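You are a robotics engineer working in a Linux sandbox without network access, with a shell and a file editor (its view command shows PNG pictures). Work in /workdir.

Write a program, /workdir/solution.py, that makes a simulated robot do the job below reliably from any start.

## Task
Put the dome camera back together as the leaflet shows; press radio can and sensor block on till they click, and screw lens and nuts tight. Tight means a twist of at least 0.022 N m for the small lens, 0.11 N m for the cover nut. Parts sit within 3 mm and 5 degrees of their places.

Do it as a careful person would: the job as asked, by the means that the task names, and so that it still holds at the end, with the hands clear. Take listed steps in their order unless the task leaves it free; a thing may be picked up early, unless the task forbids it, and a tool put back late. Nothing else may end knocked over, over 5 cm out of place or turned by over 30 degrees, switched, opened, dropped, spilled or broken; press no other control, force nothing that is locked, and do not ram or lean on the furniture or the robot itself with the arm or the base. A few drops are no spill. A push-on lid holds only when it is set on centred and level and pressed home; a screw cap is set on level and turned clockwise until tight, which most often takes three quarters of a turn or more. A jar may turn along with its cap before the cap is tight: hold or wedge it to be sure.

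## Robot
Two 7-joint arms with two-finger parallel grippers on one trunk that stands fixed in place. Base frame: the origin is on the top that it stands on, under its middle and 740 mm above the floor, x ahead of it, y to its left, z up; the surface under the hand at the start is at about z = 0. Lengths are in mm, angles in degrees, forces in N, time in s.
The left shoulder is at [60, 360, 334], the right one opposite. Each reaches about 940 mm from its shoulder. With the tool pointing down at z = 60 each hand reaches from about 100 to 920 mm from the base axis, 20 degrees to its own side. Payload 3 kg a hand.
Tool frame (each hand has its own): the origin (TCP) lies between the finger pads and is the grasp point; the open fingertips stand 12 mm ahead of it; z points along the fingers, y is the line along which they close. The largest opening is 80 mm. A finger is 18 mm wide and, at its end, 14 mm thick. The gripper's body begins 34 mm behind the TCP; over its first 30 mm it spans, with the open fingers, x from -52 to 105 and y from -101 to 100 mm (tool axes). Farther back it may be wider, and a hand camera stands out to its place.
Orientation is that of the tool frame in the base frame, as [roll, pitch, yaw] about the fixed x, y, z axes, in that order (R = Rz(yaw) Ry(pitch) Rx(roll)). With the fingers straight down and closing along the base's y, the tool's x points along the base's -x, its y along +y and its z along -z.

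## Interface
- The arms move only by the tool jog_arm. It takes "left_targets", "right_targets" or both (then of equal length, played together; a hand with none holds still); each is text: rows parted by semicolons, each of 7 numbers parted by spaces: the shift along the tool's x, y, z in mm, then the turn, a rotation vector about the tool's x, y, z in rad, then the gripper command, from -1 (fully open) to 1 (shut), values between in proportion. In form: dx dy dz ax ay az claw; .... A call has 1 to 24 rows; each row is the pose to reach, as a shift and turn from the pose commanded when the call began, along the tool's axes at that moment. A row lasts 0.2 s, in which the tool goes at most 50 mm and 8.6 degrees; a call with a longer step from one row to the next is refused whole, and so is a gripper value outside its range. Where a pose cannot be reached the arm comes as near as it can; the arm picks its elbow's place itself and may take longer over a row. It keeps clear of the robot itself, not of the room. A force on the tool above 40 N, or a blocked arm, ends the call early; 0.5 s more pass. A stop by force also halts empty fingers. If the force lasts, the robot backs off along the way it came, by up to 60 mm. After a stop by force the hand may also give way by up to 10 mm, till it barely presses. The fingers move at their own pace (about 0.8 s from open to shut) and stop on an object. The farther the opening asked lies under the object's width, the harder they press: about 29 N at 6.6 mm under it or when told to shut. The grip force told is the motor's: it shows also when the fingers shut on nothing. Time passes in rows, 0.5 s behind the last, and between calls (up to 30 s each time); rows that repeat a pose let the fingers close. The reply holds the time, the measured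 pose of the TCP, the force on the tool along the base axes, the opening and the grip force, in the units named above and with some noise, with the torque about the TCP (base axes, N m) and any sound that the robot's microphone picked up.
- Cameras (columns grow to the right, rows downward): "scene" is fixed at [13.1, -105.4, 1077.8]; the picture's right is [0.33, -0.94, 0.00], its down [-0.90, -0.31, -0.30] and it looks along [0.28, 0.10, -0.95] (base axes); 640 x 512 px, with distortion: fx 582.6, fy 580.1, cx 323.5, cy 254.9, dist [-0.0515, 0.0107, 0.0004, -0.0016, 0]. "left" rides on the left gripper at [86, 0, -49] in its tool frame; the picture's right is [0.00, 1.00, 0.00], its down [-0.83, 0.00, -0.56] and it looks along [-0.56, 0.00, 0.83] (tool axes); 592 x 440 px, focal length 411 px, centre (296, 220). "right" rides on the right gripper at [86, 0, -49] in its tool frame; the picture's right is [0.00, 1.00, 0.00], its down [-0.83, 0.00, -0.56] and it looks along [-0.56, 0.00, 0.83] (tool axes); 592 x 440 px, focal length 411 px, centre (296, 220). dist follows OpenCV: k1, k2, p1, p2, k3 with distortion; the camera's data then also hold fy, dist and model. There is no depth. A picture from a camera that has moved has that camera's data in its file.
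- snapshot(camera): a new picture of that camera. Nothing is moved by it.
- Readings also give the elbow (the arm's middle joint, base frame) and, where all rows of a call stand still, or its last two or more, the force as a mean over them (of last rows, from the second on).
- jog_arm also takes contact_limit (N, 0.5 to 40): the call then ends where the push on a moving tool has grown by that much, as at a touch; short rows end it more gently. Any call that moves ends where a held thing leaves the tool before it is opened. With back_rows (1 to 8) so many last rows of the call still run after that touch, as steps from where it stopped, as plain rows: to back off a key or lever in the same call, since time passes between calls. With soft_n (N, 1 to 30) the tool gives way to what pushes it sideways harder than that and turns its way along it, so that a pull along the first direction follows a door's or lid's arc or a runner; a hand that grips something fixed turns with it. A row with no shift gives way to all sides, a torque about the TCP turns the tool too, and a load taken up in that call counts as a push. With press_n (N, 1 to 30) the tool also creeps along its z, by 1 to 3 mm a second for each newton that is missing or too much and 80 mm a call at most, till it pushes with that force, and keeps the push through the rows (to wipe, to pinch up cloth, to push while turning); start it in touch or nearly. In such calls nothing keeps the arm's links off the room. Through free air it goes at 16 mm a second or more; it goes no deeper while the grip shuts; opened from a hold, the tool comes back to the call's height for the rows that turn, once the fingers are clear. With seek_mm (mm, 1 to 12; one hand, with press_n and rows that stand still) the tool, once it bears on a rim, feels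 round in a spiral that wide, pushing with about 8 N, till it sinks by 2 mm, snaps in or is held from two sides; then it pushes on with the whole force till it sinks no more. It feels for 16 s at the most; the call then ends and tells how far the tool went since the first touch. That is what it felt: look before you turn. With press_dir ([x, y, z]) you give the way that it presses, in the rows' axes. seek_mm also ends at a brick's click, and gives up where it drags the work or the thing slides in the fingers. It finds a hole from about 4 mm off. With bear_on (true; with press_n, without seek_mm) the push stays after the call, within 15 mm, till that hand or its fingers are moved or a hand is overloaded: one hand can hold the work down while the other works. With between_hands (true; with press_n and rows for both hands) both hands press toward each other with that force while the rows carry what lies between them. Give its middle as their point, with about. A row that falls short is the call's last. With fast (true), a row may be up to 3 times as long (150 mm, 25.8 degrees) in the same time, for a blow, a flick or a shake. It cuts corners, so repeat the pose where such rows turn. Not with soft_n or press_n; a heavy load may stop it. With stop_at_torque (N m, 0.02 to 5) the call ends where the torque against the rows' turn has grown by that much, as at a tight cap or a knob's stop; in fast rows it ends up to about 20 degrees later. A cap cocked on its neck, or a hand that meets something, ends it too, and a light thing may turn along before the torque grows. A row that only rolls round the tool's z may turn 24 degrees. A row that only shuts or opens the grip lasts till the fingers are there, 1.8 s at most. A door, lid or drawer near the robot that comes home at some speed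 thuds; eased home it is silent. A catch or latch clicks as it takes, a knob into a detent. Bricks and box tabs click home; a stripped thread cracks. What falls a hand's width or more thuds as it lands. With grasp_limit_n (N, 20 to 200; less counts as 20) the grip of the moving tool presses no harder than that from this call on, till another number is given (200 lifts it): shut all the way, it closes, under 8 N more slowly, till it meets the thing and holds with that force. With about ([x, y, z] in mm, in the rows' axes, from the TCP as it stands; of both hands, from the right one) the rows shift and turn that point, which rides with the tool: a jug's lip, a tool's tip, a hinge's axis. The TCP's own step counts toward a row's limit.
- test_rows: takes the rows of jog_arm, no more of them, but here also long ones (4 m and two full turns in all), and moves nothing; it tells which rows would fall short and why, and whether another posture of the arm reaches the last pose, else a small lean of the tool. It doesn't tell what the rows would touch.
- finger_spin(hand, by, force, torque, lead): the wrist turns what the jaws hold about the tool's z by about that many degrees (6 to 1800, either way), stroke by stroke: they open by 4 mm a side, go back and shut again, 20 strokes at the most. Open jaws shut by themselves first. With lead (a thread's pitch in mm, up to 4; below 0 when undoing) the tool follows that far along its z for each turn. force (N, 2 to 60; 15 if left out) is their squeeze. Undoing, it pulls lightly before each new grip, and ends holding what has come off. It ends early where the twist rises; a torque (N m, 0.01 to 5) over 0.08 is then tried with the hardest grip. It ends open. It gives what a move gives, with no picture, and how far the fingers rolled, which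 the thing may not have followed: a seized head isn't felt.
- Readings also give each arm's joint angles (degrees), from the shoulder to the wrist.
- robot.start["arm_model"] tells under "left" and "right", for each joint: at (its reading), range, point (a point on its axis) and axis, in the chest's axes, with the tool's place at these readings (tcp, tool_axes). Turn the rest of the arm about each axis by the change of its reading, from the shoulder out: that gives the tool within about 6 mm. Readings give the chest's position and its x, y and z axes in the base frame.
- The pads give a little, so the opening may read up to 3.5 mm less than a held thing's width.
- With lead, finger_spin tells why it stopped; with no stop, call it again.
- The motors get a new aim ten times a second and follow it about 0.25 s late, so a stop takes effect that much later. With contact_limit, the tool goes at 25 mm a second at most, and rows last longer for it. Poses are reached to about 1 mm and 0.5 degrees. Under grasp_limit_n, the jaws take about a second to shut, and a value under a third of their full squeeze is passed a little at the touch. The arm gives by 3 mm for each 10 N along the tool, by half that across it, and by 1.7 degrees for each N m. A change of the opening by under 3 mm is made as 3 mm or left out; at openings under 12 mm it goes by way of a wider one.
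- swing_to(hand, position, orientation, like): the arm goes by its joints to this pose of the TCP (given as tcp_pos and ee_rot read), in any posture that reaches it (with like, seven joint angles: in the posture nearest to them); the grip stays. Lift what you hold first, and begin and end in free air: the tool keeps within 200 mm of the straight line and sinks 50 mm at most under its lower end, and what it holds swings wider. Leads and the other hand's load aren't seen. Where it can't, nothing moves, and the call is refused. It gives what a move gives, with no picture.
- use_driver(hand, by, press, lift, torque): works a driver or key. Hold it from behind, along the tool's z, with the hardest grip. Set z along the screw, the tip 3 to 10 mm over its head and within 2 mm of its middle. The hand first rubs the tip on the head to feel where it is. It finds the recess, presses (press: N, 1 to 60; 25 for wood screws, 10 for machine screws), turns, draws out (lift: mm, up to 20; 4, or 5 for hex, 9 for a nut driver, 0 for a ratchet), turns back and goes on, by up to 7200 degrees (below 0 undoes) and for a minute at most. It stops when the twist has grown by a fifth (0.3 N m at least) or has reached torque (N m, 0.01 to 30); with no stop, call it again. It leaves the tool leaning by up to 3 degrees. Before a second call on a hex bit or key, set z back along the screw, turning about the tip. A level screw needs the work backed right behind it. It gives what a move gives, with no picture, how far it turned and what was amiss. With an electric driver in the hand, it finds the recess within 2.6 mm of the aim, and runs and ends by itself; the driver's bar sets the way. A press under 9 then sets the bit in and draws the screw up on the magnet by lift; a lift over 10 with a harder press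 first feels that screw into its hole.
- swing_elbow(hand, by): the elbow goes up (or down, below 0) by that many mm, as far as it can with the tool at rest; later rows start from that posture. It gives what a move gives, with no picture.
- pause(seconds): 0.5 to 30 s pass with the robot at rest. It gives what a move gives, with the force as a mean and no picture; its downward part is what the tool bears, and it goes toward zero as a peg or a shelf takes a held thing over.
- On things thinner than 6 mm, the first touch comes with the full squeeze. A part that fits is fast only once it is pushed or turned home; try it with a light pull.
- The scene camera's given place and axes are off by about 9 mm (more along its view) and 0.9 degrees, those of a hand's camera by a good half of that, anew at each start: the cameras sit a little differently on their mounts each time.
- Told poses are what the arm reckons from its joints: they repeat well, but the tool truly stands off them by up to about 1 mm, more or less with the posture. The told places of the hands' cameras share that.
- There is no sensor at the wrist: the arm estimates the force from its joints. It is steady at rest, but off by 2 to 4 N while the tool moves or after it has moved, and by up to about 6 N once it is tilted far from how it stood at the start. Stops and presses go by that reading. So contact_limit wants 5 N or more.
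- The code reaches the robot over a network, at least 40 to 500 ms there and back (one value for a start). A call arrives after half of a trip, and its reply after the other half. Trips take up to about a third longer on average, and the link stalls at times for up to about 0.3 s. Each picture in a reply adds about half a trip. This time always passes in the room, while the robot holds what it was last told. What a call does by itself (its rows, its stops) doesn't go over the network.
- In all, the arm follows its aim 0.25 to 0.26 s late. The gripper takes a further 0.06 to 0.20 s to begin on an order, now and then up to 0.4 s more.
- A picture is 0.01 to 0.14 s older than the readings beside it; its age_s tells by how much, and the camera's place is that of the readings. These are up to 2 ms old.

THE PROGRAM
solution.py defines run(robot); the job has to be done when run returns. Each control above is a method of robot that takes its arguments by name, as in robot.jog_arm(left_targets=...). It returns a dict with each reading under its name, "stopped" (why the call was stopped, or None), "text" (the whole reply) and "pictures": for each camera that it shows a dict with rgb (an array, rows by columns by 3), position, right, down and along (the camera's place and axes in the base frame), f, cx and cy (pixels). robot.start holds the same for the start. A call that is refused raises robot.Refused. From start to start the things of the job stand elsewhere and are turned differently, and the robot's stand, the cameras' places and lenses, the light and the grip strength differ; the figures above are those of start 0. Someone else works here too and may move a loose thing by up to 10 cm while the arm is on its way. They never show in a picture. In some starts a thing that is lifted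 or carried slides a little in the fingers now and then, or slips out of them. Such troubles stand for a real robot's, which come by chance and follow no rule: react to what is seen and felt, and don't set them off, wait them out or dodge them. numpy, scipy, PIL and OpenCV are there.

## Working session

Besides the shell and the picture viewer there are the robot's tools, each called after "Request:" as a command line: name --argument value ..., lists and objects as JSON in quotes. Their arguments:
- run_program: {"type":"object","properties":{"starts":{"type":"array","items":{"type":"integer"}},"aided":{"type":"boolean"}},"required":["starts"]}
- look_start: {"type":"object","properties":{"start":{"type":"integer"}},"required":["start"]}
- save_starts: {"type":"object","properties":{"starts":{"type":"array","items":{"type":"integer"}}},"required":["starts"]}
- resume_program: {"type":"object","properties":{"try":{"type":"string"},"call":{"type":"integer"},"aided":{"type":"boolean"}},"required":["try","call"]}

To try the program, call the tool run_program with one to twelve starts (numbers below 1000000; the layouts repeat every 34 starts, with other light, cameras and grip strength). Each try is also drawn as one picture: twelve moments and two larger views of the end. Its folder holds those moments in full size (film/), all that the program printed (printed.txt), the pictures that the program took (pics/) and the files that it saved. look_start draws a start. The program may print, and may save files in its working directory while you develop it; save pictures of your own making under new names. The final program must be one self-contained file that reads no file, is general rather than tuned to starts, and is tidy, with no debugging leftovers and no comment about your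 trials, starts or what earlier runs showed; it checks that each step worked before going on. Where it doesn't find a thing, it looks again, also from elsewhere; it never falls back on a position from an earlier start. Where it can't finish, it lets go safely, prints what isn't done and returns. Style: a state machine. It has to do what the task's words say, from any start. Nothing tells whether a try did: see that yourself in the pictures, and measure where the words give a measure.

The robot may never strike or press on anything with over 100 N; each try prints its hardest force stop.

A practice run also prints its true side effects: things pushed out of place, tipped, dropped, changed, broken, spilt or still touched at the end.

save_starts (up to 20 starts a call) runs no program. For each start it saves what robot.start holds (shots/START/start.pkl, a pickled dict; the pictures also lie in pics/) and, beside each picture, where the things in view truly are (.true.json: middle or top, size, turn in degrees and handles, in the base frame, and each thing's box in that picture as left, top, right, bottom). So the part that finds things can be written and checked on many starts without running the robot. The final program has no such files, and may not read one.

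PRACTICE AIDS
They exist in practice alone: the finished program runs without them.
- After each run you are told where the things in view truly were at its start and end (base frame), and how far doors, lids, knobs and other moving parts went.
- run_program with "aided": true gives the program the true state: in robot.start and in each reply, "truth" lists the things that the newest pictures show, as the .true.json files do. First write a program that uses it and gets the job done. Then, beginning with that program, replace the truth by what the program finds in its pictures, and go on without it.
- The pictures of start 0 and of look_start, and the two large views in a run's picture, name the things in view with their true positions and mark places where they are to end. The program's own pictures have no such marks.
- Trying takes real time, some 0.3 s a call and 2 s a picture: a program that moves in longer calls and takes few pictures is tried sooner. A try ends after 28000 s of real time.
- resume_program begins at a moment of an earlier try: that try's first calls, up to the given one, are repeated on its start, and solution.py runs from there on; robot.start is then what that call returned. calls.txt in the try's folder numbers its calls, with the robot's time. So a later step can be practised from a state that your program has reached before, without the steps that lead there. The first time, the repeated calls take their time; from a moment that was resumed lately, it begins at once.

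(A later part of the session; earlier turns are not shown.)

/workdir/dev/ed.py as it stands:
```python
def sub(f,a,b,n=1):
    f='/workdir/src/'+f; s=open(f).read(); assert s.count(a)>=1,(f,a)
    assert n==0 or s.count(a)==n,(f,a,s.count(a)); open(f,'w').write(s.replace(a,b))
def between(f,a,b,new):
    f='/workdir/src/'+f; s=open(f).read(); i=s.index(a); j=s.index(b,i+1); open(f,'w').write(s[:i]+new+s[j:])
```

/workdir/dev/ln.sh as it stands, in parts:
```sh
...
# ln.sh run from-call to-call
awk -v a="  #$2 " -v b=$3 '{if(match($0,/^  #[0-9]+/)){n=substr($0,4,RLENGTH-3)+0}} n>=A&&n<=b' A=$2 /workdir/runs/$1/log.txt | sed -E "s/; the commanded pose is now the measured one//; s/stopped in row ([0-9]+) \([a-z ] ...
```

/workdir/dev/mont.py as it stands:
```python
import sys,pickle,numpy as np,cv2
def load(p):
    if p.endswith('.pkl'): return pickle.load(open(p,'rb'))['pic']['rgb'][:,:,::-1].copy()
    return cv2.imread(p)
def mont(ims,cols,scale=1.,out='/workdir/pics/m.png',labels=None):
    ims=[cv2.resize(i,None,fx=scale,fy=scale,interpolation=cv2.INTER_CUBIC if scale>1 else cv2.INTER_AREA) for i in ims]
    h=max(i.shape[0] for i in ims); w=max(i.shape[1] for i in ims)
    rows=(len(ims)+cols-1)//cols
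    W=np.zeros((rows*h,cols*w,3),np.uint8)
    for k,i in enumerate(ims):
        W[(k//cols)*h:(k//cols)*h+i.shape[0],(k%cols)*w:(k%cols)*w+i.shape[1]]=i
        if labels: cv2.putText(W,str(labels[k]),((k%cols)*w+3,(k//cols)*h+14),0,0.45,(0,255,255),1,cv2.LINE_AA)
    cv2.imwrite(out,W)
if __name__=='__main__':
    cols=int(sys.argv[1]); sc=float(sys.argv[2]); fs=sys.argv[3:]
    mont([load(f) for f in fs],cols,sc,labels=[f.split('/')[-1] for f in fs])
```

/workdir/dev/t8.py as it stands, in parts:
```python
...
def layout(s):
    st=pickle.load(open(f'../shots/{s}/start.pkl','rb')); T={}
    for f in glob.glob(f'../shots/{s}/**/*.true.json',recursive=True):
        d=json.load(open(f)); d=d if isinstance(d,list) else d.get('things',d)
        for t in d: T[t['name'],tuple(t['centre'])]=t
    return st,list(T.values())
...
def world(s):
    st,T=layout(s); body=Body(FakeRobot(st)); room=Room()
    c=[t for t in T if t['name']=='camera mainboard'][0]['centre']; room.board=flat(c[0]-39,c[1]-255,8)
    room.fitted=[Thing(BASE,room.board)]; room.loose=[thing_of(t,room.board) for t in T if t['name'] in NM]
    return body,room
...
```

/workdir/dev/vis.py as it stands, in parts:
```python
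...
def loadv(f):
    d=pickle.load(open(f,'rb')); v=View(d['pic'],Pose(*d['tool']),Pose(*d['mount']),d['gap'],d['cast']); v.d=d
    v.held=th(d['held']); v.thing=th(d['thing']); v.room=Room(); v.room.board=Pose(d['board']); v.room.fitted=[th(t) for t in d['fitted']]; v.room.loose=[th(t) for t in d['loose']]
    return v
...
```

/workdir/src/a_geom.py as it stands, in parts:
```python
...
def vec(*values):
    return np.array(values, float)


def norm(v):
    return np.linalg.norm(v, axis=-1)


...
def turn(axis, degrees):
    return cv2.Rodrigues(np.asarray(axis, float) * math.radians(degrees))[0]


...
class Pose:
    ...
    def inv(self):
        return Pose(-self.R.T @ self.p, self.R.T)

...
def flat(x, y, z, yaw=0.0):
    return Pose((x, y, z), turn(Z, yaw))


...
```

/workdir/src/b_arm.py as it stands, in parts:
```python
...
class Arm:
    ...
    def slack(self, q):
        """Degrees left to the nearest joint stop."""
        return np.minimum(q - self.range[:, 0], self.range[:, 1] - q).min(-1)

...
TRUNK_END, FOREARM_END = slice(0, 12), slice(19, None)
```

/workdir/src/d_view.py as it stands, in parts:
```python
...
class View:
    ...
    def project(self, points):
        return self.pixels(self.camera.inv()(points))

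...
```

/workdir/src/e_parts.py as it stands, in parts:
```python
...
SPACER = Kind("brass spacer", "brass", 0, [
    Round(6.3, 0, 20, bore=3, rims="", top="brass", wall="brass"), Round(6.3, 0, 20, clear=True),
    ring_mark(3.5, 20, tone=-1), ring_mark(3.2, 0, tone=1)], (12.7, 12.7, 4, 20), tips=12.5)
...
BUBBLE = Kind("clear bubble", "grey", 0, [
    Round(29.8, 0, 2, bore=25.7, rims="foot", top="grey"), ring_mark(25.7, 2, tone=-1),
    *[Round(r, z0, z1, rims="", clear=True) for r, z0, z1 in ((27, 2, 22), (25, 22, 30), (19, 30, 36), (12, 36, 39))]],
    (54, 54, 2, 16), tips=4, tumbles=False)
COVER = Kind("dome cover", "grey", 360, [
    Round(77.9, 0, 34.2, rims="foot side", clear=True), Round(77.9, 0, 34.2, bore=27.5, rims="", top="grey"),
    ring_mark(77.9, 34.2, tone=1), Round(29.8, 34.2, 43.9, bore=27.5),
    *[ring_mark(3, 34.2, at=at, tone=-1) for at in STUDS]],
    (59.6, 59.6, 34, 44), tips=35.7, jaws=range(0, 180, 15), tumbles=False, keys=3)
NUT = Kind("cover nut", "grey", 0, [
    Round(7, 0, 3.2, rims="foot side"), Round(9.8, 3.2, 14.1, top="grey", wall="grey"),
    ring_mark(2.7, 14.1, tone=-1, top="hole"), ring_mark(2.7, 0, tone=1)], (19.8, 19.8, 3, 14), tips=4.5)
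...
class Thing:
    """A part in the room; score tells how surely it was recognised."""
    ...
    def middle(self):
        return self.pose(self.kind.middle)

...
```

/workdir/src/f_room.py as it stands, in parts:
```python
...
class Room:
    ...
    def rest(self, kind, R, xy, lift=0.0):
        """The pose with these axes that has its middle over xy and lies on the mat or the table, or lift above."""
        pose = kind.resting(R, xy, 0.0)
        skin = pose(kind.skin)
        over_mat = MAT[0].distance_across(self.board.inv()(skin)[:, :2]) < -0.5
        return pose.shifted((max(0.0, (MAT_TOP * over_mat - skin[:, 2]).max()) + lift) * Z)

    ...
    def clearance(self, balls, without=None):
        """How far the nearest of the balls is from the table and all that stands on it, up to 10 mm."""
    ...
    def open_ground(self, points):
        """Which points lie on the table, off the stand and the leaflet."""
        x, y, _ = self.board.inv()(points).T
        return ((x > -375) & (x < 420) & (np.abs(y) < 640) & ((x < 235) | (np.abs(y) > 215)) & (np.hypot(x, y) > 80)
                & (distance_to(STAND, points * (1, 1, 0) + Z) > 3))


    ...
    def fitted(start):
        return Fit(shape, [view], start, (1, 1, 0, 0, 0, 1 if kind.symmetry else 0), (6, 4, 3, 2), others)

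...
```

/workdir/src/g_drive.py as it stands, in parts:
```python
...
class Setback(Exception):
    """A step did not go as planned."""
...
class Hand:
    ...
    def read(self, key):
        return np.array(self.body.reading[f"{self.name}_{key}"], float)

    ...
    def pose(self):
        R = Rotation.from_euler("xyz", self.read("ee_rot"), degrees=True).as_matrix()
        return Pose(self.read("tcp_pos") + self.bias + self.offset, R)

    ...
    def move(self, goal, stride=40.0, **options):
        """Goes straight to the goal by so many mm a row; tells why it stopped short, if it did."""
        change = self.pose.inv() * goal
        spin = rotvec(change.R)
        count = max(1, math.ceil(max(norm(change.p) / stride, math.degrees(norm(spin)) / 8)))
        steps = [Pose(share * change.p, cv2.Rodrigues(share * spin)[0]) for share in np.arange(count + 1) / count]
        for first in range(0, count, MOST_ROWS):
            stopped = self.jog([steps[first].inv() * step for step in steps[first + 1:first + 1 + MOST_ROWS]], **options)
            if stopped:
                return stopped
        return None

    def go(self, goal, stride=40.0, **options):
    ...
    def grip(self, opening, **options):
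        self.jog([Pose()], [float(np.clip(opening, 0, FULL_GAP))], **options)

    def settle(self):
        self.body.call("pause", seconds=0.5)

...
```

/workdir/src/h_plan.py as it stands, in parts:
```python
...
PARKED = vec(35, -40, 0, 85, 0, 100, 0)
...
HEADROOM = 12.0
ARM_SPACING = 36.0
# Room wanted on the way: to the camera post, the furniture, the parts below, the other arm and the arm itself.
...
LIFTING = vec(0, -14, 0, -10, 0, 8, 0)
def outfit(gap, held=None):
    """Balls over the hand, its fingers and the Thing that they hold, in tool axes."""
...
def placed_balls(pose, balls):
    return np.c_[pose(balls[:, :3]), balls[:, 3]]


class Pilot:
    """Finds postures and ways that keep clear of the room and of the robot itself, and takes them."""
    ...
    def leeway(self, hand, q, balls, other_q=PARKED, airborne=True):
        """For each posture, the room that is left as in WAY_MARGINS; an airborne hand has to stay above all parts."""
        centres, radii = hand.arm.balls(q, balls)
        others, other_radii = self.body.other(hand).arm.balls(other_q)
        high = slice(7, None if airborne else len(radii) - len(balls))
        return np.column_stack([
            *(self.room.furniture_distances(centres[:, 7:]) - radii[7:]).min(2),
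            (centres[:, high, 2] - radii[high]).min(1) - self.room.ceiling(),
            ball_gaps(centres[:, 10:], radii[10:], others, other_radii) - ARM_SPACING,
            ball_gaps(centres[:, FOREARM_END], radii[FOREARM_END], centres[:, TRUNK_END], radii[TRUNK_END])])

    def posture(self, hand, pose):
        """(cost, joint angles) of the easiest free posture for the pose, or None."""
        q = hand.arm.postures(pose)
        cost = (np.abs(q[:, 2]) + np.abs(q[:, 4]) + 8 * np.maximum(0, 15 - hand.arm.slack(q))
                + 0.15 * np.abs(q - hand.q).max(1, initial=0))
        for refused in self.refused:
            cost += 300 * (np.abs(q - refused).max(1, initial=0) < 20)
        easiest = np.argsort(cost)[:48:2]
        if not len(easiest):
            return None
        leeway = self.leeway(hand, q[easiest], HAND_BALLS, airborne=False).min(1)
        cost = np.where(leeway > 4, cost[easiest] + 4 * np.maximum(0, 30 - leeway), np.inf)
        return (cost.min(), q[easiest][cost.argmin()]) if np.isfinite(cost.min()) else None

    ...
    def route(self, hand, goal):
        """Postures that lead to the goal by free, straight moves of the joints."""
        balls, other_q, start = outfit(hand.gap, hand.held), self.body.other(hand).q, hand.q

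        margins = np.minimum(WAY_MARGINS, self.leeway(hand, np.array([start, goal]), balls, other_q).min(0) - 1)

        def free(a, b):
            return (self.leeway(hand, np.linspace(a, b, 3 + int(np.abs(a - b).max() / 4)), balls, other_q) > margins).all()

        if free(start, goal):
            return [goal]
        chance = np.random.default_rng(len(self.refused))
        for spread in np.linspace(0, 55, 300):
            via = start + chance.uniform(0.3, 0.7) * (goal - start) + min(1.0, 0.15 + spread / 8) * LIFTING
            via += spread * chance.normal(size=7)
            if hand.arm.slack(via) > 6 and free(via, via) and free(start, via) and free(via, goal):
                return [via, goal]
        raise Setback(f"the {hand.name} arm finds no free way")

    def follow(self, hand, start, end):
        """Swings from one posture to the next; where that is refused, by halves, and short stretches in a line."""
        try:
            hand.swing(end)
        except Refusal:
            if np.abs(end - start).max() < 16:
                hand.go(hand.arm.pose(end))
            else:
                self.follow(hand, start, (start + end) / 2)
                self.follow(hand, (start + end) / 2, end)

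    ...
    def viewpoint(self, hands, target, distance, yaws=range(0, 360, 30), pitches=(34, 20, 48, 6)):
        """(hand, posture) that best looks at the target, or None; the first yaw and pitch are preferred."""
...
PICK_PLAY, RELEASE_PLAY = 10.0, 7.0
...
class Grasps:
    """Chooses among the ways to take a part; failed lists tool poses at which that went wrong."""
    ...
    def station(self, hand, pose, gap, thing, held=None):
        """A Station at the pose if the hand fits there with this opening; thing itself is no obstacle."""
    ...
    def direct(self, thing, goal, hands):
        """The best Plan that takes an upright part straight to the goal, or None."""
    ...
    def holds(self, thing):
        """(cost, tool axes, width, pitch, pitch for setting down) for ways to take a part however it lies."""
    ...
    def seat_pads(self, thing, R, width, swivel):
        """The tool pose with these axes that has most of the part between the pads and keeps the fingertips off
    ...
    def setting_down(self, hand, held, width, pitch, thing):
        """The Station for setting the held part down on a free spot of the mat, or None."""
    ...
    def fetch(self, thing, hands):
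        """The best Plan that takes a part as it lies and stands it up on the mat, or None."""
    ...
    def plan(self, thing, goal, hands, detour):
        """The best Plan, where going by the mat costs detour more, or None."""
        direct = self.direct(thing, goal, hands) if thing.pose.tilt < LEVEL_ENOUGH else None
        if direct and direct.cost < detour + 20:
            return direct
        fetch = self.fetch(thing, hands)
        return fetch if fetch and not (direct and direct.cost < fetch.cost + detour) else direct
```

```bash
cd /workdir/dev; cat vis.py; cat > t31.py <<'E'
from t8 import *
body,room=world(2); G=Grasps(Pilot(body,room))
room.loose=[t for t in room.loose if t.kind is not SPACER]
print([(t.kind.name,t.middle.round()) for t in room.loose])
for yaw in (123,30,-60):
  th=Thing(SPACER,room.rest(SPACER,turn(Z,yaw)@turn(X,90),vec(465,-58,0))); room.loose.append(th)
  print('yaw',yaw)
  for penalty,R,width,pitch,setting in G.holds(th)[:14]:
    tool=G.seat_pads(th,R,width,setting-pitch)
    o=''
    if tool:
        o=f'tcp {tool.p.round(1)} clear {room.clearance(placed_balls(tool,outfit(width+PICK_PLAY)),without=th):.1f} '
        for hand in body.hands:
            pick=G.station(hand,tool,width+PICK_PLAY,th)
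            put=pick and G.setting_down(hand,Thing(th.kind,pick.pose.inv()*th.pose),width,setting,th)
            o+=f' {hand.name} {pick and round(pick.cost)} {put and round(put.cost)}'
    print(round(penalty),pitch,setting,round(width,1),o)
  room.loose.remove(th)
E
python3 t31.py
```

```text
import pickle,sys,glob,time
for f in sorted(glob.glob('/workdir/src/[a-i]_*.py')): exec(open(f).read())
sys.path.insert(0,'/workdir/dev')
from mont import mont
np.set_printoptions(precision=2,suppress=True,linewidth=170)
def campose(p): return Pose(p['position'],Rotation.from_matrix(np.c_[p['right'],p['down'],p['along']]).as_matrix())
_a=math.atan2(0.5624,0.8269)
NOM=Pose((86,0,-49),np.c_[Y,(-math.cos(_a),0,-math.sin(_a)),(-math.sin(_a),0,math.cos(_a))])
def load(f,mount=None,hand=None):
    d=pickle.load(open(f,'rb')); tool=campose(d['pic'])*NOM.inv()
    h=d.get('hand',hand)
    v=View(d['pic'],tool,mount or NOM,d.get(f'{h}_finger_gap',d.get('last',{}).get(f'{h}_finger_gap',80))); v.d=d; v.hand=h; return v
def draw(v,items,sc=3,crop=None,others=()):
    im=cv2.resize(np.clip(v.image[:,:,::-1]*min(2.5,max(1,110/v.image.mean())),0,255).astype(np.uint8),None,fx=sc,fy=sc,interpolation=cv2.INTER_CUBIC)
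    allp=[]
    for shape,pose in items:
        rows=v.outline(shape,pose,others); uv=v.project(pose(rows[:,:3])); allp.append(uv)
        for u in uv: cv2.circle(im,tuple(np.round(((u+0.5)*sc-0.5)*8).astype(int)),8,(0,0,255),-1,cv2.LINE_AA,3)
    if crop:
        uv=np.vstack(allp) if allp and len(np.vstack(allp)) else np.array([[296,220]]); c=((uv.min(0)+uv.max(0))/2*sc).astype(int); h=crop//2
        im=cv2.copyMakeBorder(im,h,h,h,h,0)[c[1]:c[1]+crop,c[0]:c[0]+crop]
    return im
def geofit(make,par,free,views,poses,reaches=(4,3,2,2,1.5),extra=None):
    """offline: fit the shape's dimensions and a 6-dof pose for each view"""
    par=dict(par); poses=list(poses)
    for reach in reaches:
        Js=[];O=[];W=[]; n=len(free)
        for k,v in enumerate(views):
            eye=poses[k].inv()(v.camera.p); step=3*norm(eye)/v.f
            def rows(p): return np.vstack([r for pc in make(**p) for r in pc.edges(eye,step)])
            r0=rows(par); ok=v.shows(poses[k](r0[:,:3]))&~hidden_by(make(**par),r0[:,:3],eye)
            ic=v.camera.inv()*poses[k]; s,al,ac=v.edge_frames(r0[ok],ic); o,c=v.match(s,al,ac,r0[ok,6],reach)
            J=np.zeros((ok.sum(),n+6*len(views)+6))
            for i,name in enumerate(free):
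                r1=rows({**par,name:par[name]+1e-5})
                if len(r1)==len(r0): J[:,i]=dot(v.pixels(ic(r1[ok,:3]))-s,ac)/1e-5
            for i in range(6):
                J[:,n+6*k+i]=J[:,-6+i]=dot(v.project(poses[k].nudged(1e-5*np.eye(6)[i])(r0[ok,:3]))-s,ac)/1e-5
            Js.append(J);O.append(o);W.append(edge_weight(c))
        J=np.vstack(Js);o=np.concatenate(O);w=np.concatenate(W)
        pr=np.diag(1/np.r_[np.full(n,1.5),np.tile([.15,.15,.15,.0005,.0005,.0005],len(views)),extra if extra is not None else [3,3,1e-4,1e-6,1e-6,.05]]**2); st=np.zeros(J.shape[1])
        for sc in (reach,reach/2,reach/3,reach/4):
            t=w/(1+((o-J@st)/sc)**2)**2; st=np.linalg.solve((J.T*t)@J+pr,(J.T*t)@o)
        for i,name in enumerate(free): par[name]+=st[i]
        poses=[p.nudged(st[n+6*k:n+6*k+6]+st[-6:]) for k,p in enumerate(poses)]
    print('support',np.mean(w*(np.abs(o-J@st)<1)).round(2),{k:round(float(x),2) for k,x in par.items()})
    return par,poses
KINDS=tuple(dict.fromkeys(s.kind for s in STEPS)); KN={k.name:k for k in (BASE,*KINDS)}
def th(t): return t and Thing(KN[t[0]],Pose(t[1],t[2]),t[3])
def loadv(f):
    d=pickle.load(open(f,'rb')); v=View(d['pic'],Pose(*d['tool']),Pose(*d['mount']),d['gap'],d['cast']); v.d=d
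    v.held=th(d['held']); v.thing=th(d['thing']); v.room=Room(); v.room.board=Pose(d['board']); v.room.fitted=[th(t) for t in d['fitted']]; v.room.loose=[th(t) for t in d['loose']]
    return v
def ps(P): return '%s y%.1f t%.1f' % (P.p.round(2), P.yaw, P.tilt)
[('power board', array([194., 274.,  14.])), ('desiccant block', array([ 184., -163.,   12.])), ('loudspeaker', array([488., -45.,  14.])), ('mainboard', array([339., 209.,  20.])), ('infrared ring', array([ 245., -190.,   18.])), ('lens hood', array([ 353., -316.,   12.])), ('black liner', array([450.,  15.,  19.])), ('clear bubble', array([ 348., -216.,   28.])), ('dome cover', array([ 313., -454.,   30.])), ('radio can', array([410., -99.,  14.])), ('sensor block', array([483., 107.,  18.])), ('small lens', array([374., 320.,  17.])), ('cover nut', array([ 145., -142.,    7.]))]
yaw 123
74 -24 48.0 12.7 tcp [470.4 -54.5  24.3] clear -26.1  left None None right None None
84 48 -24.0 12.7 tcp [468.3 -55.9  24.1] clear -38.0  left None None right None None
91 -24 48.0 13.0 
91 -24 48.0 13.0 
101 48 -24.0 13.0 
101 48 -24.0 13.0 
119 -24 48.0 17.2 tcp [470.4 -54.5  24.3] clear -26.1  left None None right None None
119 -24 48.0 17.2 tcp [470.4 -54.5  24.3] clear -26.1  left None None right None None
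129 48 -24.0 17.2 tcp [468.3 -55.9  24.1] clear -38.0  left None None right None None
129 48 -24.0 17.2 tcp [468.3 -55.9  24.1] clear -38.0  left None None right None None
130 -24 48.0 16.9 
130 -24 48.0 16.9 
136 -24 48.0 17.5 
136 -24 48.0 17.5 
yaw 30
74 -24 48.0 12.7 tcp [468.2 -63.6  24.3] clear -9.3  left None None right None None
84 48 -24.0 12.7 tcp [467.  -61.4  24.1] clear -21.3  left None None right None None
91 -24 48.0 13.0 
91 -24 48.0 13.0 
101 48 -24.0 13.0 
101 48 -24.0 13.0 
119 -24 48.0 17.2 tcp [468.2 -63.6  24.3] clear -9.3  left None None right None None
119 -24 48.0 17.2 tcp [468.2 -63.6  24.3] clear -9.3  left None None right None None
129 48 -24.0 17.2 tcp [467.  -61.4  24.1] clear -21.3  left None None right None None
129 48 -24.0 17.2 tcp [467.  -61.4  24.1] clear -21.3  left None None right None None
130 -24 48.0 16.9 
130 -24 48.0 16.9 
136 -24 48.0 17.5 
136 -24 48.0 17.5 
yaw -60
74 -24 48.0 12.7 tcp [459.4 -61.2  24.3] clear -0.3  left None None right None None
84 48 -24.0 12.7 tcp [461.6 -60.   24.1] clear -6.1  left None None right None None
91 -24 48.0 13.0 
91 -24 48.0 13.0 
101 48 -24.0 13.0 
101 48 -24.0 13.0 
119 -24 48.0 17.2 tcp [459.4 -61.2  24.3] clear -0.3  left None None right None None
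119 -24 48.0 17.2 tcp [459.4 -61.2  24.3] clear -0.3  left None None right None None
129 48 -24.0 17.2 tcp [461.6 -60.   24.1] clear -6.1  left None None right None None
129 48 -24.0 17.2 tcp [461.6 -60.   24.1] clear -6.1  left None None right None None
130 -24 48.0 16.9 
130 -24 48.0 16.9 
136 -24 48.0 17.5 
136 -24 48.0 17.5 
```

```bash
cd /workdir/dev; cat mont.py; cat > t32.py <<'E'
from vis import *
ims=[]
for f in sorted(glob.glob('../runs/020_start2/v*.pkl')):
    v=loadv(f)
    if v.d['step']==5 and v.thing and v.d['state'] in('inspect','approach') and len(ims)<18:
        T=[t for t in v.d['truth'] if t['name']=='brass spacer' and t['tilt']>40]
        if not T: continue
        c=np.array(T[0]['centre']); uv=v.project(c[None])[0]
        im=cv2.getRectSubPix(np.clip(v.image[:,:,::-1]*1.2,0,255).astype(np.uint8),(80,80),tuple(map(float,uv)))
        ims.append(cv2.resize(im,None,fx=2.5,fy=2.5,interpolation=cv2.INTER_CUBIC)); print(f[-8:],T[0]['centre'],T[0]['yaw'],T[0]['tilt'],T[0]['size'])
ims+=[ims[0]*0]*(-len(ims)%6)
cv2.imwrite('../pics/m.png',np.vstack([np.hstack(ims[i:i+6]) for i in range(0,len(ims),6)]))
E
python3 t32.py
```

```text
import sys,pickle,numpy as np,cv2
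def load(p):
    if p.endswith('.pkl'): return pickle.load(open(p,'rb'))['pic']['rgb'][:,:,::-1].copy()
    return cv2.imread(p)
def mont(ims,cols,scale=1.,out='/workdir/pics/m.png',labels=None):
    ims=[cv2.resize(i,None,fx=scale,fy=scale,interpolation=cv2.INTER_CUBIC if scale>1 else cv2.INTER_AREA) for i in ims]
    h=max(i.shape[0] for i in ims); w=max(i.shape[1] for i in ims)
    rows=(len(ims)+cols-1)//cols
    W=np.zeros((rows*h,cols*w,3),np.uint8)
    for k,i in enumerate(ims):
        W[(k//cols)*h:(k//cols)*h+i.shape[0],(k%cols)*w:(k%cols)*w+i.shape[1]]=i
        if labels: cv2.putText(W,str(labels[k]),((k%cols)*w+3,(k//cols)*h+14),0,0.45,(0,255,255),1,cv2.LINE_AA)
    cv2.imwrite(out,W)
if __name__=='__main__':
    cols=int(sys.argv[1]); sc=float(sys.argv[2]); fs=sys.argv[3:]
    mont([load(f) for f in fs],cols,sc,labels=[f.split('/')[-1] for f in fs])
v053.pkl [174.0, 218.0, 6.0] 91.0 90 [13.0, 13.0, 20.0]
v054.pkl [174.0, 218.0, 6.0] 91.0 90 [13.0, 13.0, 20.0]
v055.pkl [174.0, 218.0, 6.0] 91.0 90 [13.0, 13.0, 20.0]
v056.pkl [174.0, 218.0, 6.0] 91.0 90 [13.0, 13.0, 20.0]
v057.pkl [174.0, 218.0, 6.0] 91.0 90 [13.0, 13.0, 20.0]
v058.pkl [174.0, 218.0, 6.0] 91.0 90 [13.0, 13.0, 20.0]
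v060.pkl [463.0, -61.0, 14.0] -60.0 90 [13.0, 13.0, 20.0]
v061.pkl [463.0, -61.0, 14.0] -60.0 90 [13.0, 13.0, 20.0]
v062.pkl [463.0, -61.0, 14.0] -60.0 90 [13.0, 13.0, 20.0]
v064.pkl [463.0, -59.0, 14.0] -60.0 90 [13.0, 13.0, 20.0]
v065.pkl [463.0, -59.0, 14.0] -60.0 90 [13.0, 13.0, 20.0]
v066.pkl [463.0, -59.0, 14.0] -60.0 90 [13.0, 13.0, 20.0]
v068.pkl [464.0, -59.0, 14.0] -60.0 90 [13.0, 13.0, 20.0]
v069.pkl [464.0, -59.0, 14.0] -60.0 90 [13.0, 13.0, 20.0]
v070.pkl [464.0, -59.0, 14.0] -60.0 90 [13.0, 13.0, 20.0]
v072.pkl [463.0, -59.0, 14.0] -59.0 90 [13.0, 13.0, 20.0]
v073.pkl [463.0, -59.0, 14.0] -59.0 90 [13.0, 13.0, 20.0]
v074.pkl [463.0, -59.0, 14.0] -59.0 90 [13.0, 13.0, 20.0]
```

View /workdir/pics/m.png

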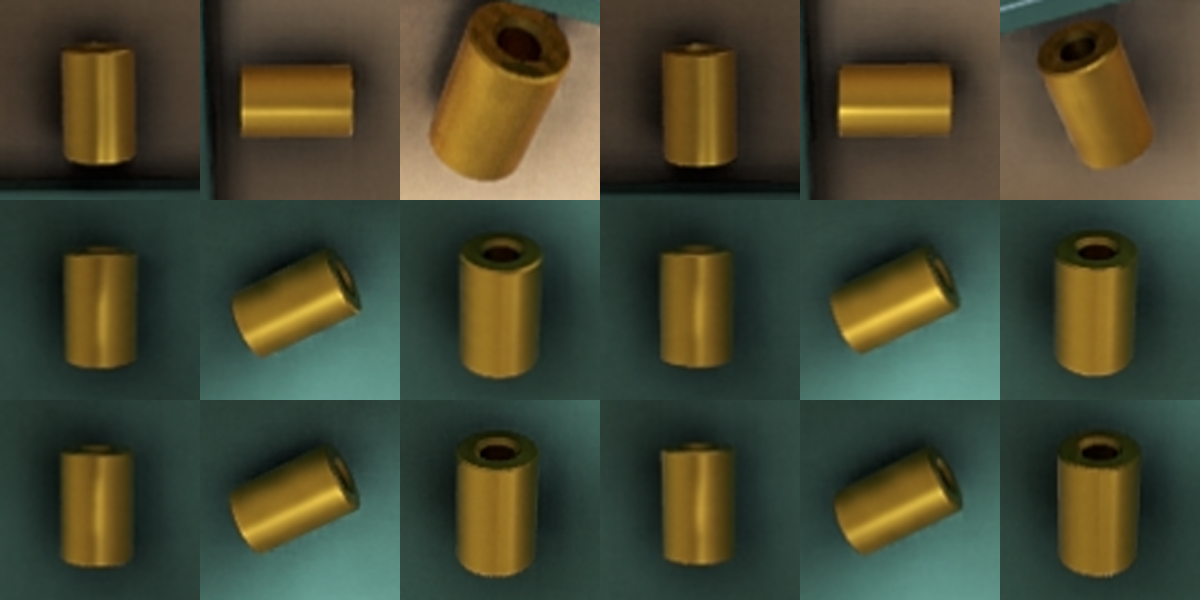

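```bash
cd /workdir/dev; cat > t33.py <<'E'
from vis import *
ims=[];lab=[]
def add(f,v,c):
    uv=v.project(np.array(c,float)[None])[0]
    im=cv2.getRectSubPix(v.image[:,:,::-1].astype(np.float32),(56,56),tuple(map(float,uv)))
    im=np.clip(255*(im/np.percentile(im,98))**0.7,0,255).astype(np.uint8)
    ims.append(im); lab.append(f)
for n in (55,58,62,66):
    v=loadv(f'../runs/020_start2/v{n:03d}.pkl'); c=[t for t in v.d['truth'] if t['name']=='brass spacer' and t['tilt']>40][0]['centre']
    ax=turn(Z,[t for t in v.d['truth'] if t['name']=='brass spacer' and t['tilt']>40][0]['yaw']+90)@X
    s=np.sign((v.camera.p-c)@ax); add(f'{n} end {s*ax[:2].round(1)}',v,c+7*s*ax)
for r in ('020_start2','020_start9'):
  k=0
  for f in sorted(glob.glob(f'../runs/{r}/v*.pkl')):
    v=loadv(f)
    if v.d['step'] in(3,4) and v.d['state'] in('approach','align'):
        add(v.d['state'],v,(v.tool*v.held.pose)(vec(0,0,18)) if v.held else v.thing.pose(vec(0,0,18))); k+=1
        if k==4: break
mont(ims,4,5,labels=lab)
E
python3 t33.py
```

```text
(no output)
```

View /workdir/pics/m.png

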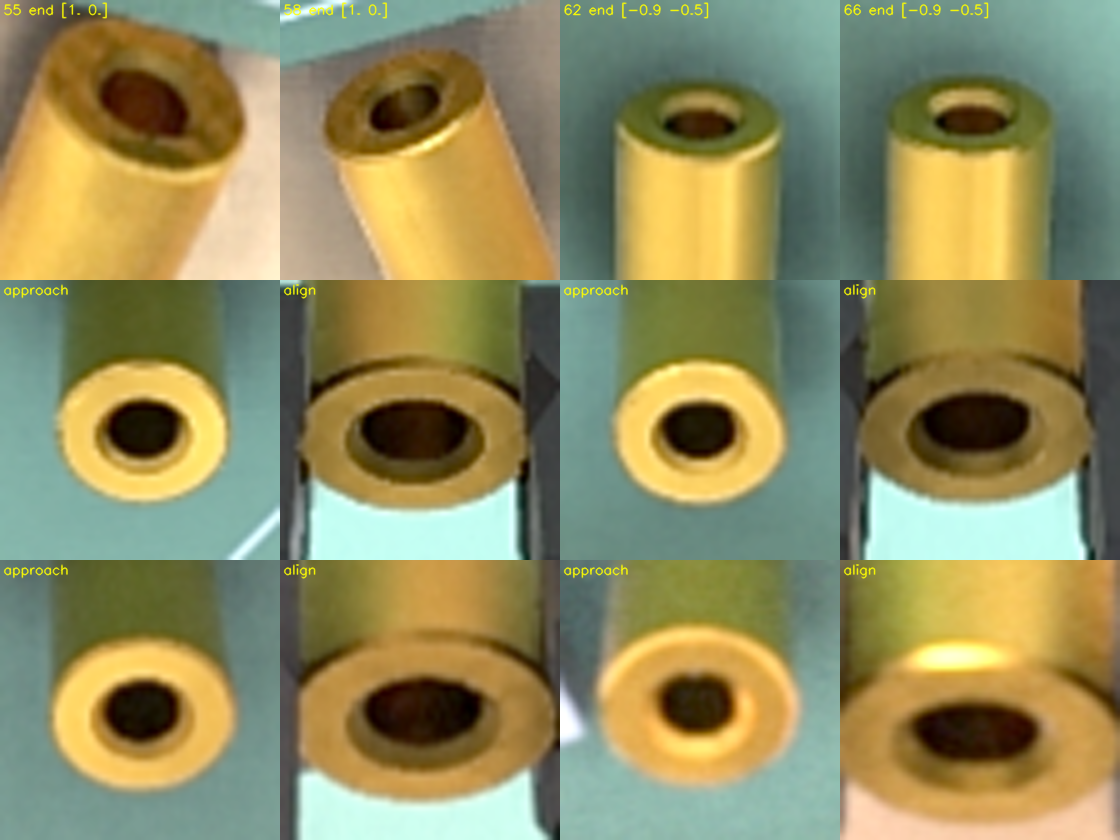

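```bash
cd /workdir/dev; cat > t34.py <<'E'
from t8 import *
for s in range(34):
    try: st,T=layout(s)
    except Exception as e: print(s,'none'); continue
    c=[t for t in T if t['name']=='camera mainboard']
    if not c: print(s,'no mb'); continue
    c=c[0]['centre']; b=vec(c[0]-39,c[1]-255,8)
    for t in T:
        if t['tilt']>28: print(s,t['name'],t['centre'],'board',(np.array(t['centre'])-b)[:2],'yaw',t['yaw'],'tilt',t['tilt'],t['foot_top_z'])
E
python3 t34.py
```

```text
2 brass spacer [174.0, 218.0, 6.0] board [-126.  273.] yaw 91.0 tilt 90 [-2.0, 15.0]
4 desiccant block [180.0, -167.0, 10.0] board [-120. -112.] yaw 172.0 tilt 36 [0.0, 20.0]
5 cover nut [181.0, -125.0, 10.0] board [-119.  -70.] yaw -104.0 tilt 41 [-4.0, 23.0]
6 brass spacer [174.0, -125.0, 6.0] board [-126.  -20.] yaw 92.0 tilt 90 [-2.0, 15.0]
11 brass spacer [176.0, 123.0, 6.0] board [-124.  128.] yaw -86.0 tilt 90 [-2.0, 15.0]
17 cover nut [127.0, -170.0, 10.0] board [-123.  -65.] yaw 85.0 tilt 90 [0.0, 19.0]
19 brass spacer [170.0, -19.0, 6.0] board [-130.   36.] yaw -86.0 tilt 90 [-2.0, 15.0]
23 desiccant block [174.0, 324.0, 9.0] board [-126.  379.] yaw -146.0 tilt 90 [0.0, 18.0]
23 brass spacer [171.0, 71.0, 6.0] board [-129.  126.] yaw 85.0 tilt 90 [-2.0, 15.0]
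26 desiccant block [171.0, -40.0, 9.0] board [-129.  115.] yaw 6.0 tilt 90 [0.0, 18.0]
28 lens hood [524.0, -318.0, 11.0] board [ 224. -263.] yaw 133.0 tilt 33 [-3.0, 26.0]
31 brass spacer [175.0, 147.0, 6.0] board [-125.  202.] yaw 94.0 tilt 90 [-2.0, 15.0]
```

```bash
cd /workdir/dev; f(){ sed -n "$2,$3p" ../runs/020_start$1/log.txt | sed -E "s/; the commanded pose is now the measured one//; s/array//g; s/'contact_limit'/cl/; s/the force on the tool changed by as much as was asked/TOUCH/; s/ T\[[^]]*\]//" | grep -v "pause\|PIC v" | cut -c1-200; }; f 9 96 122; echo; f 4 282 306; echo; f 2 138 180; grep -h "desiccant" ../runs/020_start2/printed.txt | head -3
```

```text
  recognised True loudspeaker [ 465.36 -115.95    8.  ] y14.0 t0.0 1.29
  plan ('right', True, 32, 27.5, 2, ([ 465.36, -115.95,   25.7 ]), ([ 0.,  0., -1.]), 18, ([262.33, -56.34,  31.7 ]), ([ 0.,  0., -1.]))
PICK [loudspeaker] real 257
  #76 177.4 jog_a r  p[ 465.8 -116.1   92.3] r[-179.7, -0.1, 178.8] F[0.8, 0.6, -0.4] g37.7/0.1 
  #77 178.6 jog_a r  p[ 465.2 -116.3   51.3] r[179.9, -0.2, 178.8] F[2.2, 1.3, 0.1] g37.7/0.0 
  #78 179.9 jog_a r {cl: 6.0} p[ 465.6 -116.1   31.8] r[179.9, 0.1, 179.2] F[1.1, 0.3, 0.5] g37.7/0.1 
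  #79 181.1 jog_a r {cl: 6.0} p[ 465.5 -116.    26. ] r[179.9, 0.1, 179.2] F[1.3, -0.2, 0.8] g37.7/0.0 
  #81 183.3 jog_a r {'grasp_limit_n': 200} p[ 465.5 -116.    26.1] r[179.9, 0.1, 179.2] F[1.4, -0.1, 0.9] g0.0/20.9 
  SETBACK the fingers did not close on the loudspeaker
RECOVER [loudspeaker] real 262
  #82 184.8 jog_a r  p[ 465.5 -116.    26.1] r[179.9, 0.1, 179.2] F[1.4, -0.2, 0.9] g8.2/0.0 
  #83 186.0 jog_a r  p[ 465.4 -116.2   37.2] r[179.9, 0.1, 179.2] F[1.8, -0.1, -0.4] g8.2/0.2 
  #84 187.0 jog_a r  p[ 465.4 -115.5   93. ] r[179.9, 0.2, 179.2] F[1.3, 0.0, 0.1] g8.2/0.0 
  #85 188.3 jog_a r  p[ 465.3 -115.5   92.8] r[179.9, 0.1, 179.2] F[1.1, -0.2, 0.1] g79.9/0.0 
CHOOSE [loudspeaker] real 265
INSPECT [loudspeaker] real 265
  #86 190.0 swing r  p[ 486.2 -106.   112.2] r[179.8, -22.1, -149.8] F[1.7, 1.7, 0.2] g79.9/0.0 
  identify loudspeaker 1 [ 459.24 -107.14   20.1 ] y153.9 t180.0 0.0
  identify radio can 1 [ 456.32 -103.11    8.  ] y150.0 t0.0 0.0
  identify lens hood 1 [ 464.38 -115.19   21.89] y171.2 t90.1 0.0
  recognised False loudspeaker [ 459.24 -107.14   20.1 ] y153.9 t180.0 0.0
SEARCH [loudspeaker] real 271
  #89 195.2 swing r  p[495.3 -87.  240.7] r[-180.0, -33.8, -135.0] F[0.8, 0.5, -0.2] g79.9/0.1 

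  recognised True brass spacer [293.62 330.43   8.  ] y0.0 t0.0 1.14
  plan ('right', True, 87, 12.7, 45, ([293.62, 330.43,  32.5 ]), ([ 0.,  0., -1.]), 23, ([360.67, -54.84,  38.5 ]), ([ 0.,  0., -1.]))
PICK [brass spacer] real 429
  #191 381.3 swing r  p[293.2 331.6  92.5] r[-179.9, -0.1, 164.9] F[-0.6, -0.4, -0.9] g79.9/0.0 
  #192 382.9 jog_a r  p[293.8 329.9  92.4] r[-179.9, -0.1, 164.9] F[-0.7, -0.5, -0.4] g22.7/0.0 
  #193 384.4 jog_a r  p[293.2 330.9  58.7] r[179.9, 0.3, 165.4] F[0.2, -1.3, 0.8] g22.7/0.0 
  #194 386.4 jog_a r {cl: 6.0} p[293.9 330.7  38.3] r[-179.8, -0.1, 164.9] F[-0.3, -1.2, 0.4] g22.7/0.1 
  #195 387.7 jog_a r {cl: 6.0} p[293.9 330.5  32.7] r[179.8, 0.0, 164.9] F[0.5, -0.6, 0.1] g22.7/0.1 
  #197 390.3 jog_a r {'grasp_limit_n': 200} p[293.7 330.6  32.6] r[179.8, 0.0, 164.9] F[0.3, -0.4, 0.5] g0.0/19.7 
  SETBACK the fingers did not close on the brass spacer
RECOVER [brass spacer] real 436
  #198 391.5 jog_a r  p[293.7 330.5  32.6] r[179.8, 0.0, 164.9] F[0.5, -0.4, 0.4] g7.9/0.0 
  #199 393.0 jog_a r  p[293.8 330.1  44.4] r[179.7, -0.1, 164.9] F[-0.1, -0.6, 0.3] g7.9/0.1 
  #200 394.4 jog_a r  p[294.  330.5  92.2] r[179.7, -0.1, 164.9] F[-0.2, -1.8, -0.2] g7.9/0.0 
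  #201 396.1 jog_a r  p[293.8 330.5  91.8] r[179.8, -0.1, 164.9] F[-0.3, -1.7, -0.3] g79.7/0.1 
CHOOSE [brass spacer] real 440
INSPECT [brass spacer] real 440
  #202 398.7 swing r  p[269.9 205.5 108.9] r[-179.9, -22.1, -149.9] F[2.2, -0.3, -0.7] g79.7/0.0 
  identify brass spacer 1 [252.06 194.06   7.98] y-9.8 t10.8 1.43
  #205 403.7 swing r  p[250.3 183.2 111.4] r[179.9, 0.2, -89.7] F[0.1, -0.9, -0.1] g79.7/0.1 

  #101 215.1 swing l  p[ 165.6 -163.6  117.1] r[-179.9, 0.0, -175.0] F[0.1, -0.2, 0.0] g80.1/0.1 
  identify desiccant block 2 [ 183.83 -164.08    6.8 ] y126.2 t13.7 0.96
  recognised True desiccant block [ 183.83 -164.08    6.8 ] y126.2 t13.7 0.96
  plan ('left', False, 100, np.float64(30.1), 75, ([ 180.96, -160.55,   25.24]), ([ 0.14, -0.2 , -0.97]), 9, ([476.95, -70.48,  27.12]), ([-0.04,  0.  , -1.  ]))
APPROACH [desiccant block] real 301
  #104 220.0 swing l  p[ 171.5 -145.2   98.9] r[-166.1, -0.2, -144.1] F[2.6, -0.5, 1.9] g80.1/0.0 
  recognised True desiccant block [ 184.51 -163.97    7.12] y126.5 t15.6 0.71
  plan ('left', False, 130, np.float64(32.6), 53, ([ 183.14, -163.11,   21.9 ]), ([ 0.,  0., -1.]), 31, ([477.32, -70.45,  26.53]), ([-0.1 , -0.  , -0.99]))
PICK [desiccant block] real 305
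  #107 222.4 jog_a l  p[ 170.6 -145.   104. ] r[-166.2, -0.1, -144.1] F[1.3, -0.4, -0.8] g80.1/0.0 
  #108 223.9 swing l  p[ 184.  -162.9   92.1] r[-179.9, 0.0, -144.2] F[2.1, 0.3, 0.6] g80.1/0.1 
  #109 225.2 jog_a l  p[ 182.9 -162.9   92.3] r[-179.9, 0.1, -144.2] F[2.5, -0.1, 0.6] g43.1/0.1 
  #110 226.4 jog_a l  p[ 182.8 -162.7   47.8] r[179.7, -0.2, -144.3] F[0.4, -0.1, -0.8] g43.1/0.1 
  #111 227.9 jog_a l {cl: 6.0} p[ 183.2 -163.    27.6] r[179.9, 0.2, -144.2] F[0.0, 0.1, -0.4] g43.1/0.1 
  #112 229.0 jog_a l {cl: 6.0} p[ 183.5 -164.4   25.3] r[179.8, 0.1, -144.2] F[1.4, -1.9, 1.1] g42.8/0.1 {'stopped': "stopped in row 2 (left hand): TOUCH; the commanded pose now lies on the row's line
  SETBACK the fingers met something beside the desiccant block
RECOVER [desiccant block] real 318
  #113 235.6 jog_a l  p[ 183.5 -163.5   25.5] r[179.9, 0.1, -144.2] F[0.6, 0.0, 0.7] g43.1/0.0 
  #114 236.8 jog_a l  p[ 183.4 -163.4   37.7] r[179.9, 0.1, -144.3] F[1.6, -0.2, 0.6] g43.1/0.1 
  #115 237.8 jog_a l  p[ 183.  -162.9   91.9] r[-179.9, 0.0, -144.1] F[0.6, -1.2, 0.4] g43.1/0.0 
  #116 239.1 jog_a l  p[ 182.8 -163.2   91.8] r[-179.9, 0.0, -144.1] F[1.2, 0.1, 0.7] g80.1/0.0 
CHOOSE [desiccant block] real 323
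INSPECT [desiccant block] real 323
   via [ 77.  23.  -3. 119.  12.  46.  65.] from [ 93.  22. -15. 130.  12.  29. 105.] to [ 64.  27.   7. 113.  13.  57.  32.]
  #117 241.1 swing l  p[ 195.3 -184.8  124.9] r[175.3, -9.5, 179.7] F[2.0, 2.3, 0.5] g80.1/0.1 
  #118 242.7 swing l  p[ 201.8 -173.1  115.9] r[179.8, -21.9, 149.9] F[1.3, 1.6, 0.0] g80.1/0.0 
  identify desiccant block 1 [ 183.2  -162.96    6.66] y126.4 t6.4 1.12
  #121 247.0 swing l  p[ 165.6 -164.2  115.6] r[179.9, 0.0, -174.9] F[0.6, 0.3, -0.7] g80.1/0.1 
  identify desiccant block 2 [ 183.98 -163.99    6.92] y126.1 t13.8 0.95
  recognised True desiccant block [ 183.98 -163.99    6.92] y126.1 t13.8 0.95
  plan ('left', False, 195, np.float64(27.5), 31, ([ 182.92, -163.03,   21.74]), ([ 0.,  0., -1.]), 71, ([478.23, -70.49,  24.41]), ([-0.21,  0.  , -0.98]))
APPROACH [desiccant block] real 334
  #124 252.6 swing l  p[ 183.5 -163.2   92.2] r[-179.8, 0.0, 106.4] F[1.6, 0.6, -0.6] g80.1/0.1 
Setback in pick desiccant block : the fingers met something beside the desiccant block
```

```bash
cd /workdir; rm -rf src_old3; cp -r src src_old3; cd dev; python3 - <<'E'
from ed import *
sub('h_plan.py','ARM_SPACING = 36.0','ARM_SPACING = 40.0')
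sub('h_plan.py','''radii[FOREARM_END], centres[:, TRUNK_END], radii[TRUNK_END])])''','''radii[FOREARM_END], centres[:, TRUNK_END], radii[TRUNK_END]) - ARM_SPACING])''')
sub('h_plan.py','cost += 300 * (np.abs(q - refused).max(1, initial=0) < 20)','cost += 300 * (np.abs(q - refused)[:, :6].max(1, initial=0) < 20)')
between('h_plan.py','        if free(start, goal):','    def follow','''        def extended(ways, via):
            nearest = sorted(ways[1:], key=lambda way: norm(way[-1] - via))[:2]
            return next((way + [via] for way in (ways[0], *nearest) if free(way[-1], via)), None)

        if free(start, goal):
            return [goal]
        chance, outward, homeward = np.random.default_rng(len(self.refused)), [[start]], [[goal]]
        for spread in np.r_[np.linspace(0, 50, 200), np.tile([15, 30, 50], 300)]:
            share = chance.uniform(0.3, 0.7) if spread < 10 else chance.uniform()
            via = start + share * (goal - start) + min(1.0, 0.15 + spread / 8) * LIFTING + spread * chance.normal(size=7)
            if hand.arm.slack(via) > 6 and free(via, via):
                out, home = extended(outward, via), extended(homeward, via)
                if out and home:
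                    return out[1:] + home[-2::-1]
                outward += [out] if out else []
                homeward += [home] if home else []
        raise Setback(f"the {hand.name} arm finds no free way")

''')
# falling short
sub('g_drive.py','''            if stopped:
                return stopped
        return None
''','''            if stopped:
                return stopped
        return "out of reach" if any("out of reach" in key for key in self.body.reading) else None
''')
sub('g_drive.py','''    def settle(self):''','''    def pinch(self, width):
        """Closes on a soft part just far enough to feel it; tells whether it does."""
        for squeeze in np.arange(1.3, 3.4, 0.3):
            self.grip(width + 4)
            self.grip(width - squeeze, grasp_limit_n=200)
            if self.read("gripper_force") > 0.6 and abs(self.gap - self.opening) < 0.8:
                return True
        return False

    def settle(self):''')
sub('f_room.py','''((x > -375) & (x < 420)''','''((points[:, 0] > 0) & (x < 420)''')
E
cat > t35.py <<'E'
from t8 import *
def setq(body,name,q): body.reading=dict(body.reading); body.reading[f'{name}_joint angles']=list(q)
body,room=world(23); P=Pilot(body,room); L,R=body.hands
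setq(body,'left',PARKED); setq(body,'right',[138,21,-8,133,-35,66,-23])
for target in ((310,-190,12),(450,200,10),(200,-380,10)):
    h,q=P.viewpoint([R],vec(*target),180,pitches=(22,34,10)); t=time.time()
    try: print(q.round(),len(P.route(R,q)),round(time.time()-t,1))
    except Setback as e: print(e,time.time()-t)
t=time.time(); print(len(P.route(R,PARKED)),time.time()-t)
body,room=world(9); P=Pilot(body,room); G=Grasps(P); L,R=body.hands
setq(body,'left',PARKED); setq(body,'right',PARKED)
room.fitted.append(Thing(COVER,room.board*flat(0,0,13.8))); room.fitted.append(Thing(BUBBLE,room.board*flat(0,0,43)))
room.loose=[th:=Thing(NUT,flat(232,-323,8))]
for hands in ([L],[R],[L,R]):
    p=G.plan(th,room.board*flat(61,0,48),hands,180)
    print(p and (p.hand.name,p.direct,p.cost,p.pick.q.round(),p.pick.pose.R[:,2]))
    if p:
        t=time.time(); print(len(P.route(p.hand,p.pick.q)),time.time()-t)
E
python3 t35.py
```

```text
[ 24.  11.   9. 142.   0.  61.   3.] 3 0.8
[51. 58.  1. 58.  7. 84. 20.] 3 0.5
[ 93.  89. -84. 164.  71. 112. -46.] 5 0.4
2 0.7543420791625977
('left', True, np.float64(319.13548532267373), array([-146.,  -61., -123.,   86.,  -55.,   64.,  -32.]), array([ 0.,  0., -1.]))Traceback (most recent call last):
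  File "/workdir/dev/t35.py", line 18, in <module>
    t=time.time(); print(len(P.route(p.hand,p.pick.q)),time.time()-t)
                             ~~~~~~~^^^^^^^^^^^^^^^^^
  File "<string>", line 101, in route
vis.Setback: the left arm finds no free way
```

```bash
cd /workdir/dev; cat > t35.py <<'E'
from t8 import *
def setq(body,name,q): body.reading=dict(body.reading); body.reading[f'{name}_joint angles']=list(q)
body,room=world(9); P=Pilot(body,room); G=Grasps(P); L,R=body.hands
setq(body,'left',PARKED); setq(body,'right',PARKED)
room.fitted.append(Thing(COVER,room.board*flat(0,0,13.8))); room.fitted.append(Thing(BUBBLE,room.board*flat(0,0,43)))
for at in ((232,-323,8),(242,-390,8),(100,-200,0),(123,-10,0),(131,-34,0),(166,-324,0),(200,-440,8),(150,-250,0)):
  room.loose=[th:=Thing(NUT,flat(*at))]; print(at)
  for hand in (L,R):
    t=time.time()
    for p in (G.direct(th,room.board*flat(61,0,48),[hand]),G.fetch(th,[hand])):
      if p:
        try: r=len(P.route(p.hand,p.pick.q))
        except Setback: r='NOWAY'
        print('  ',p.hand.name,p.direct,round(p.cost),round(p.pick.cost),p.pick.q.round(),p.pick.pose.R[:,2],r)
E
python3 t35.py
```

```text
(232, -323, 8)
   left True 319 282 [-146.  -61. -123.   86.  -55.   64.  -32.] [ 0.  0. -1.] NOWAY
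   left False 201 56 [ 47.  43.  29. 100.   5.  31. -71.] [-0.29 -0.29 -0.91] 1
   right False 224 32 [-13.  -3.  27. 163.   0.  68.  -2.] [-0.72 -0.19 -0.67] 1
(242, -390, 8)
   left False 219 73 [  60.   68.   25.   46.   -0.   76. -109.] [-0.41 -0.   -0.91] 1
   right False 221 28 [-35.  -2.  23. 162.   3.  68.   1.] [-0.72  0.19 -0.67] 1
(100, -200, 0)
   left False 237 91 [ 37.  28.  45. 135.   4.  12. -63.] [-0.29 -0.29 -0.91] 1
   right False 255 62 [ 81.  -4.  -6. 165.   0.  67.   1.] [-0.19 -0.72 -0.67] 1
(123, -10, 0)
   left False 244 133 [ 79.  14.  -2. 136.  11.  66.   8.] [-0.29  0.51 -0.81] 1
   right False 374 263 [ 49.  -5.  30. 164. 108.  26.  36.] [-0.29  0.51 -0.81] 1
(131, -34, 0)
   left False 218 118 [  63.    5.   15.  149.    4.   38. -165.] [-0.1   0.18 -0.98] 1
   right False 199 138 [ 72.   4.  -5. 149.  20.  48.  21.] [-0.35 -0.2  -0.91] 1
(166, -324, 0)
(200, -440, 8)
   right False 273 80 [-28.  -5.  -1. 166.   0.  67.   0.] [-0.64  0.37 -0.67] 1
(150, -250, 0)
   left False 583 360 [105.  29. -21. 119. 147.  17.  37.] [-0.   -0.74 -0.67] 2
   right False 406 213 [134. -26. -75. 170. -39.  76.  12.] [-0.   -0.74 -0.67] 1
```

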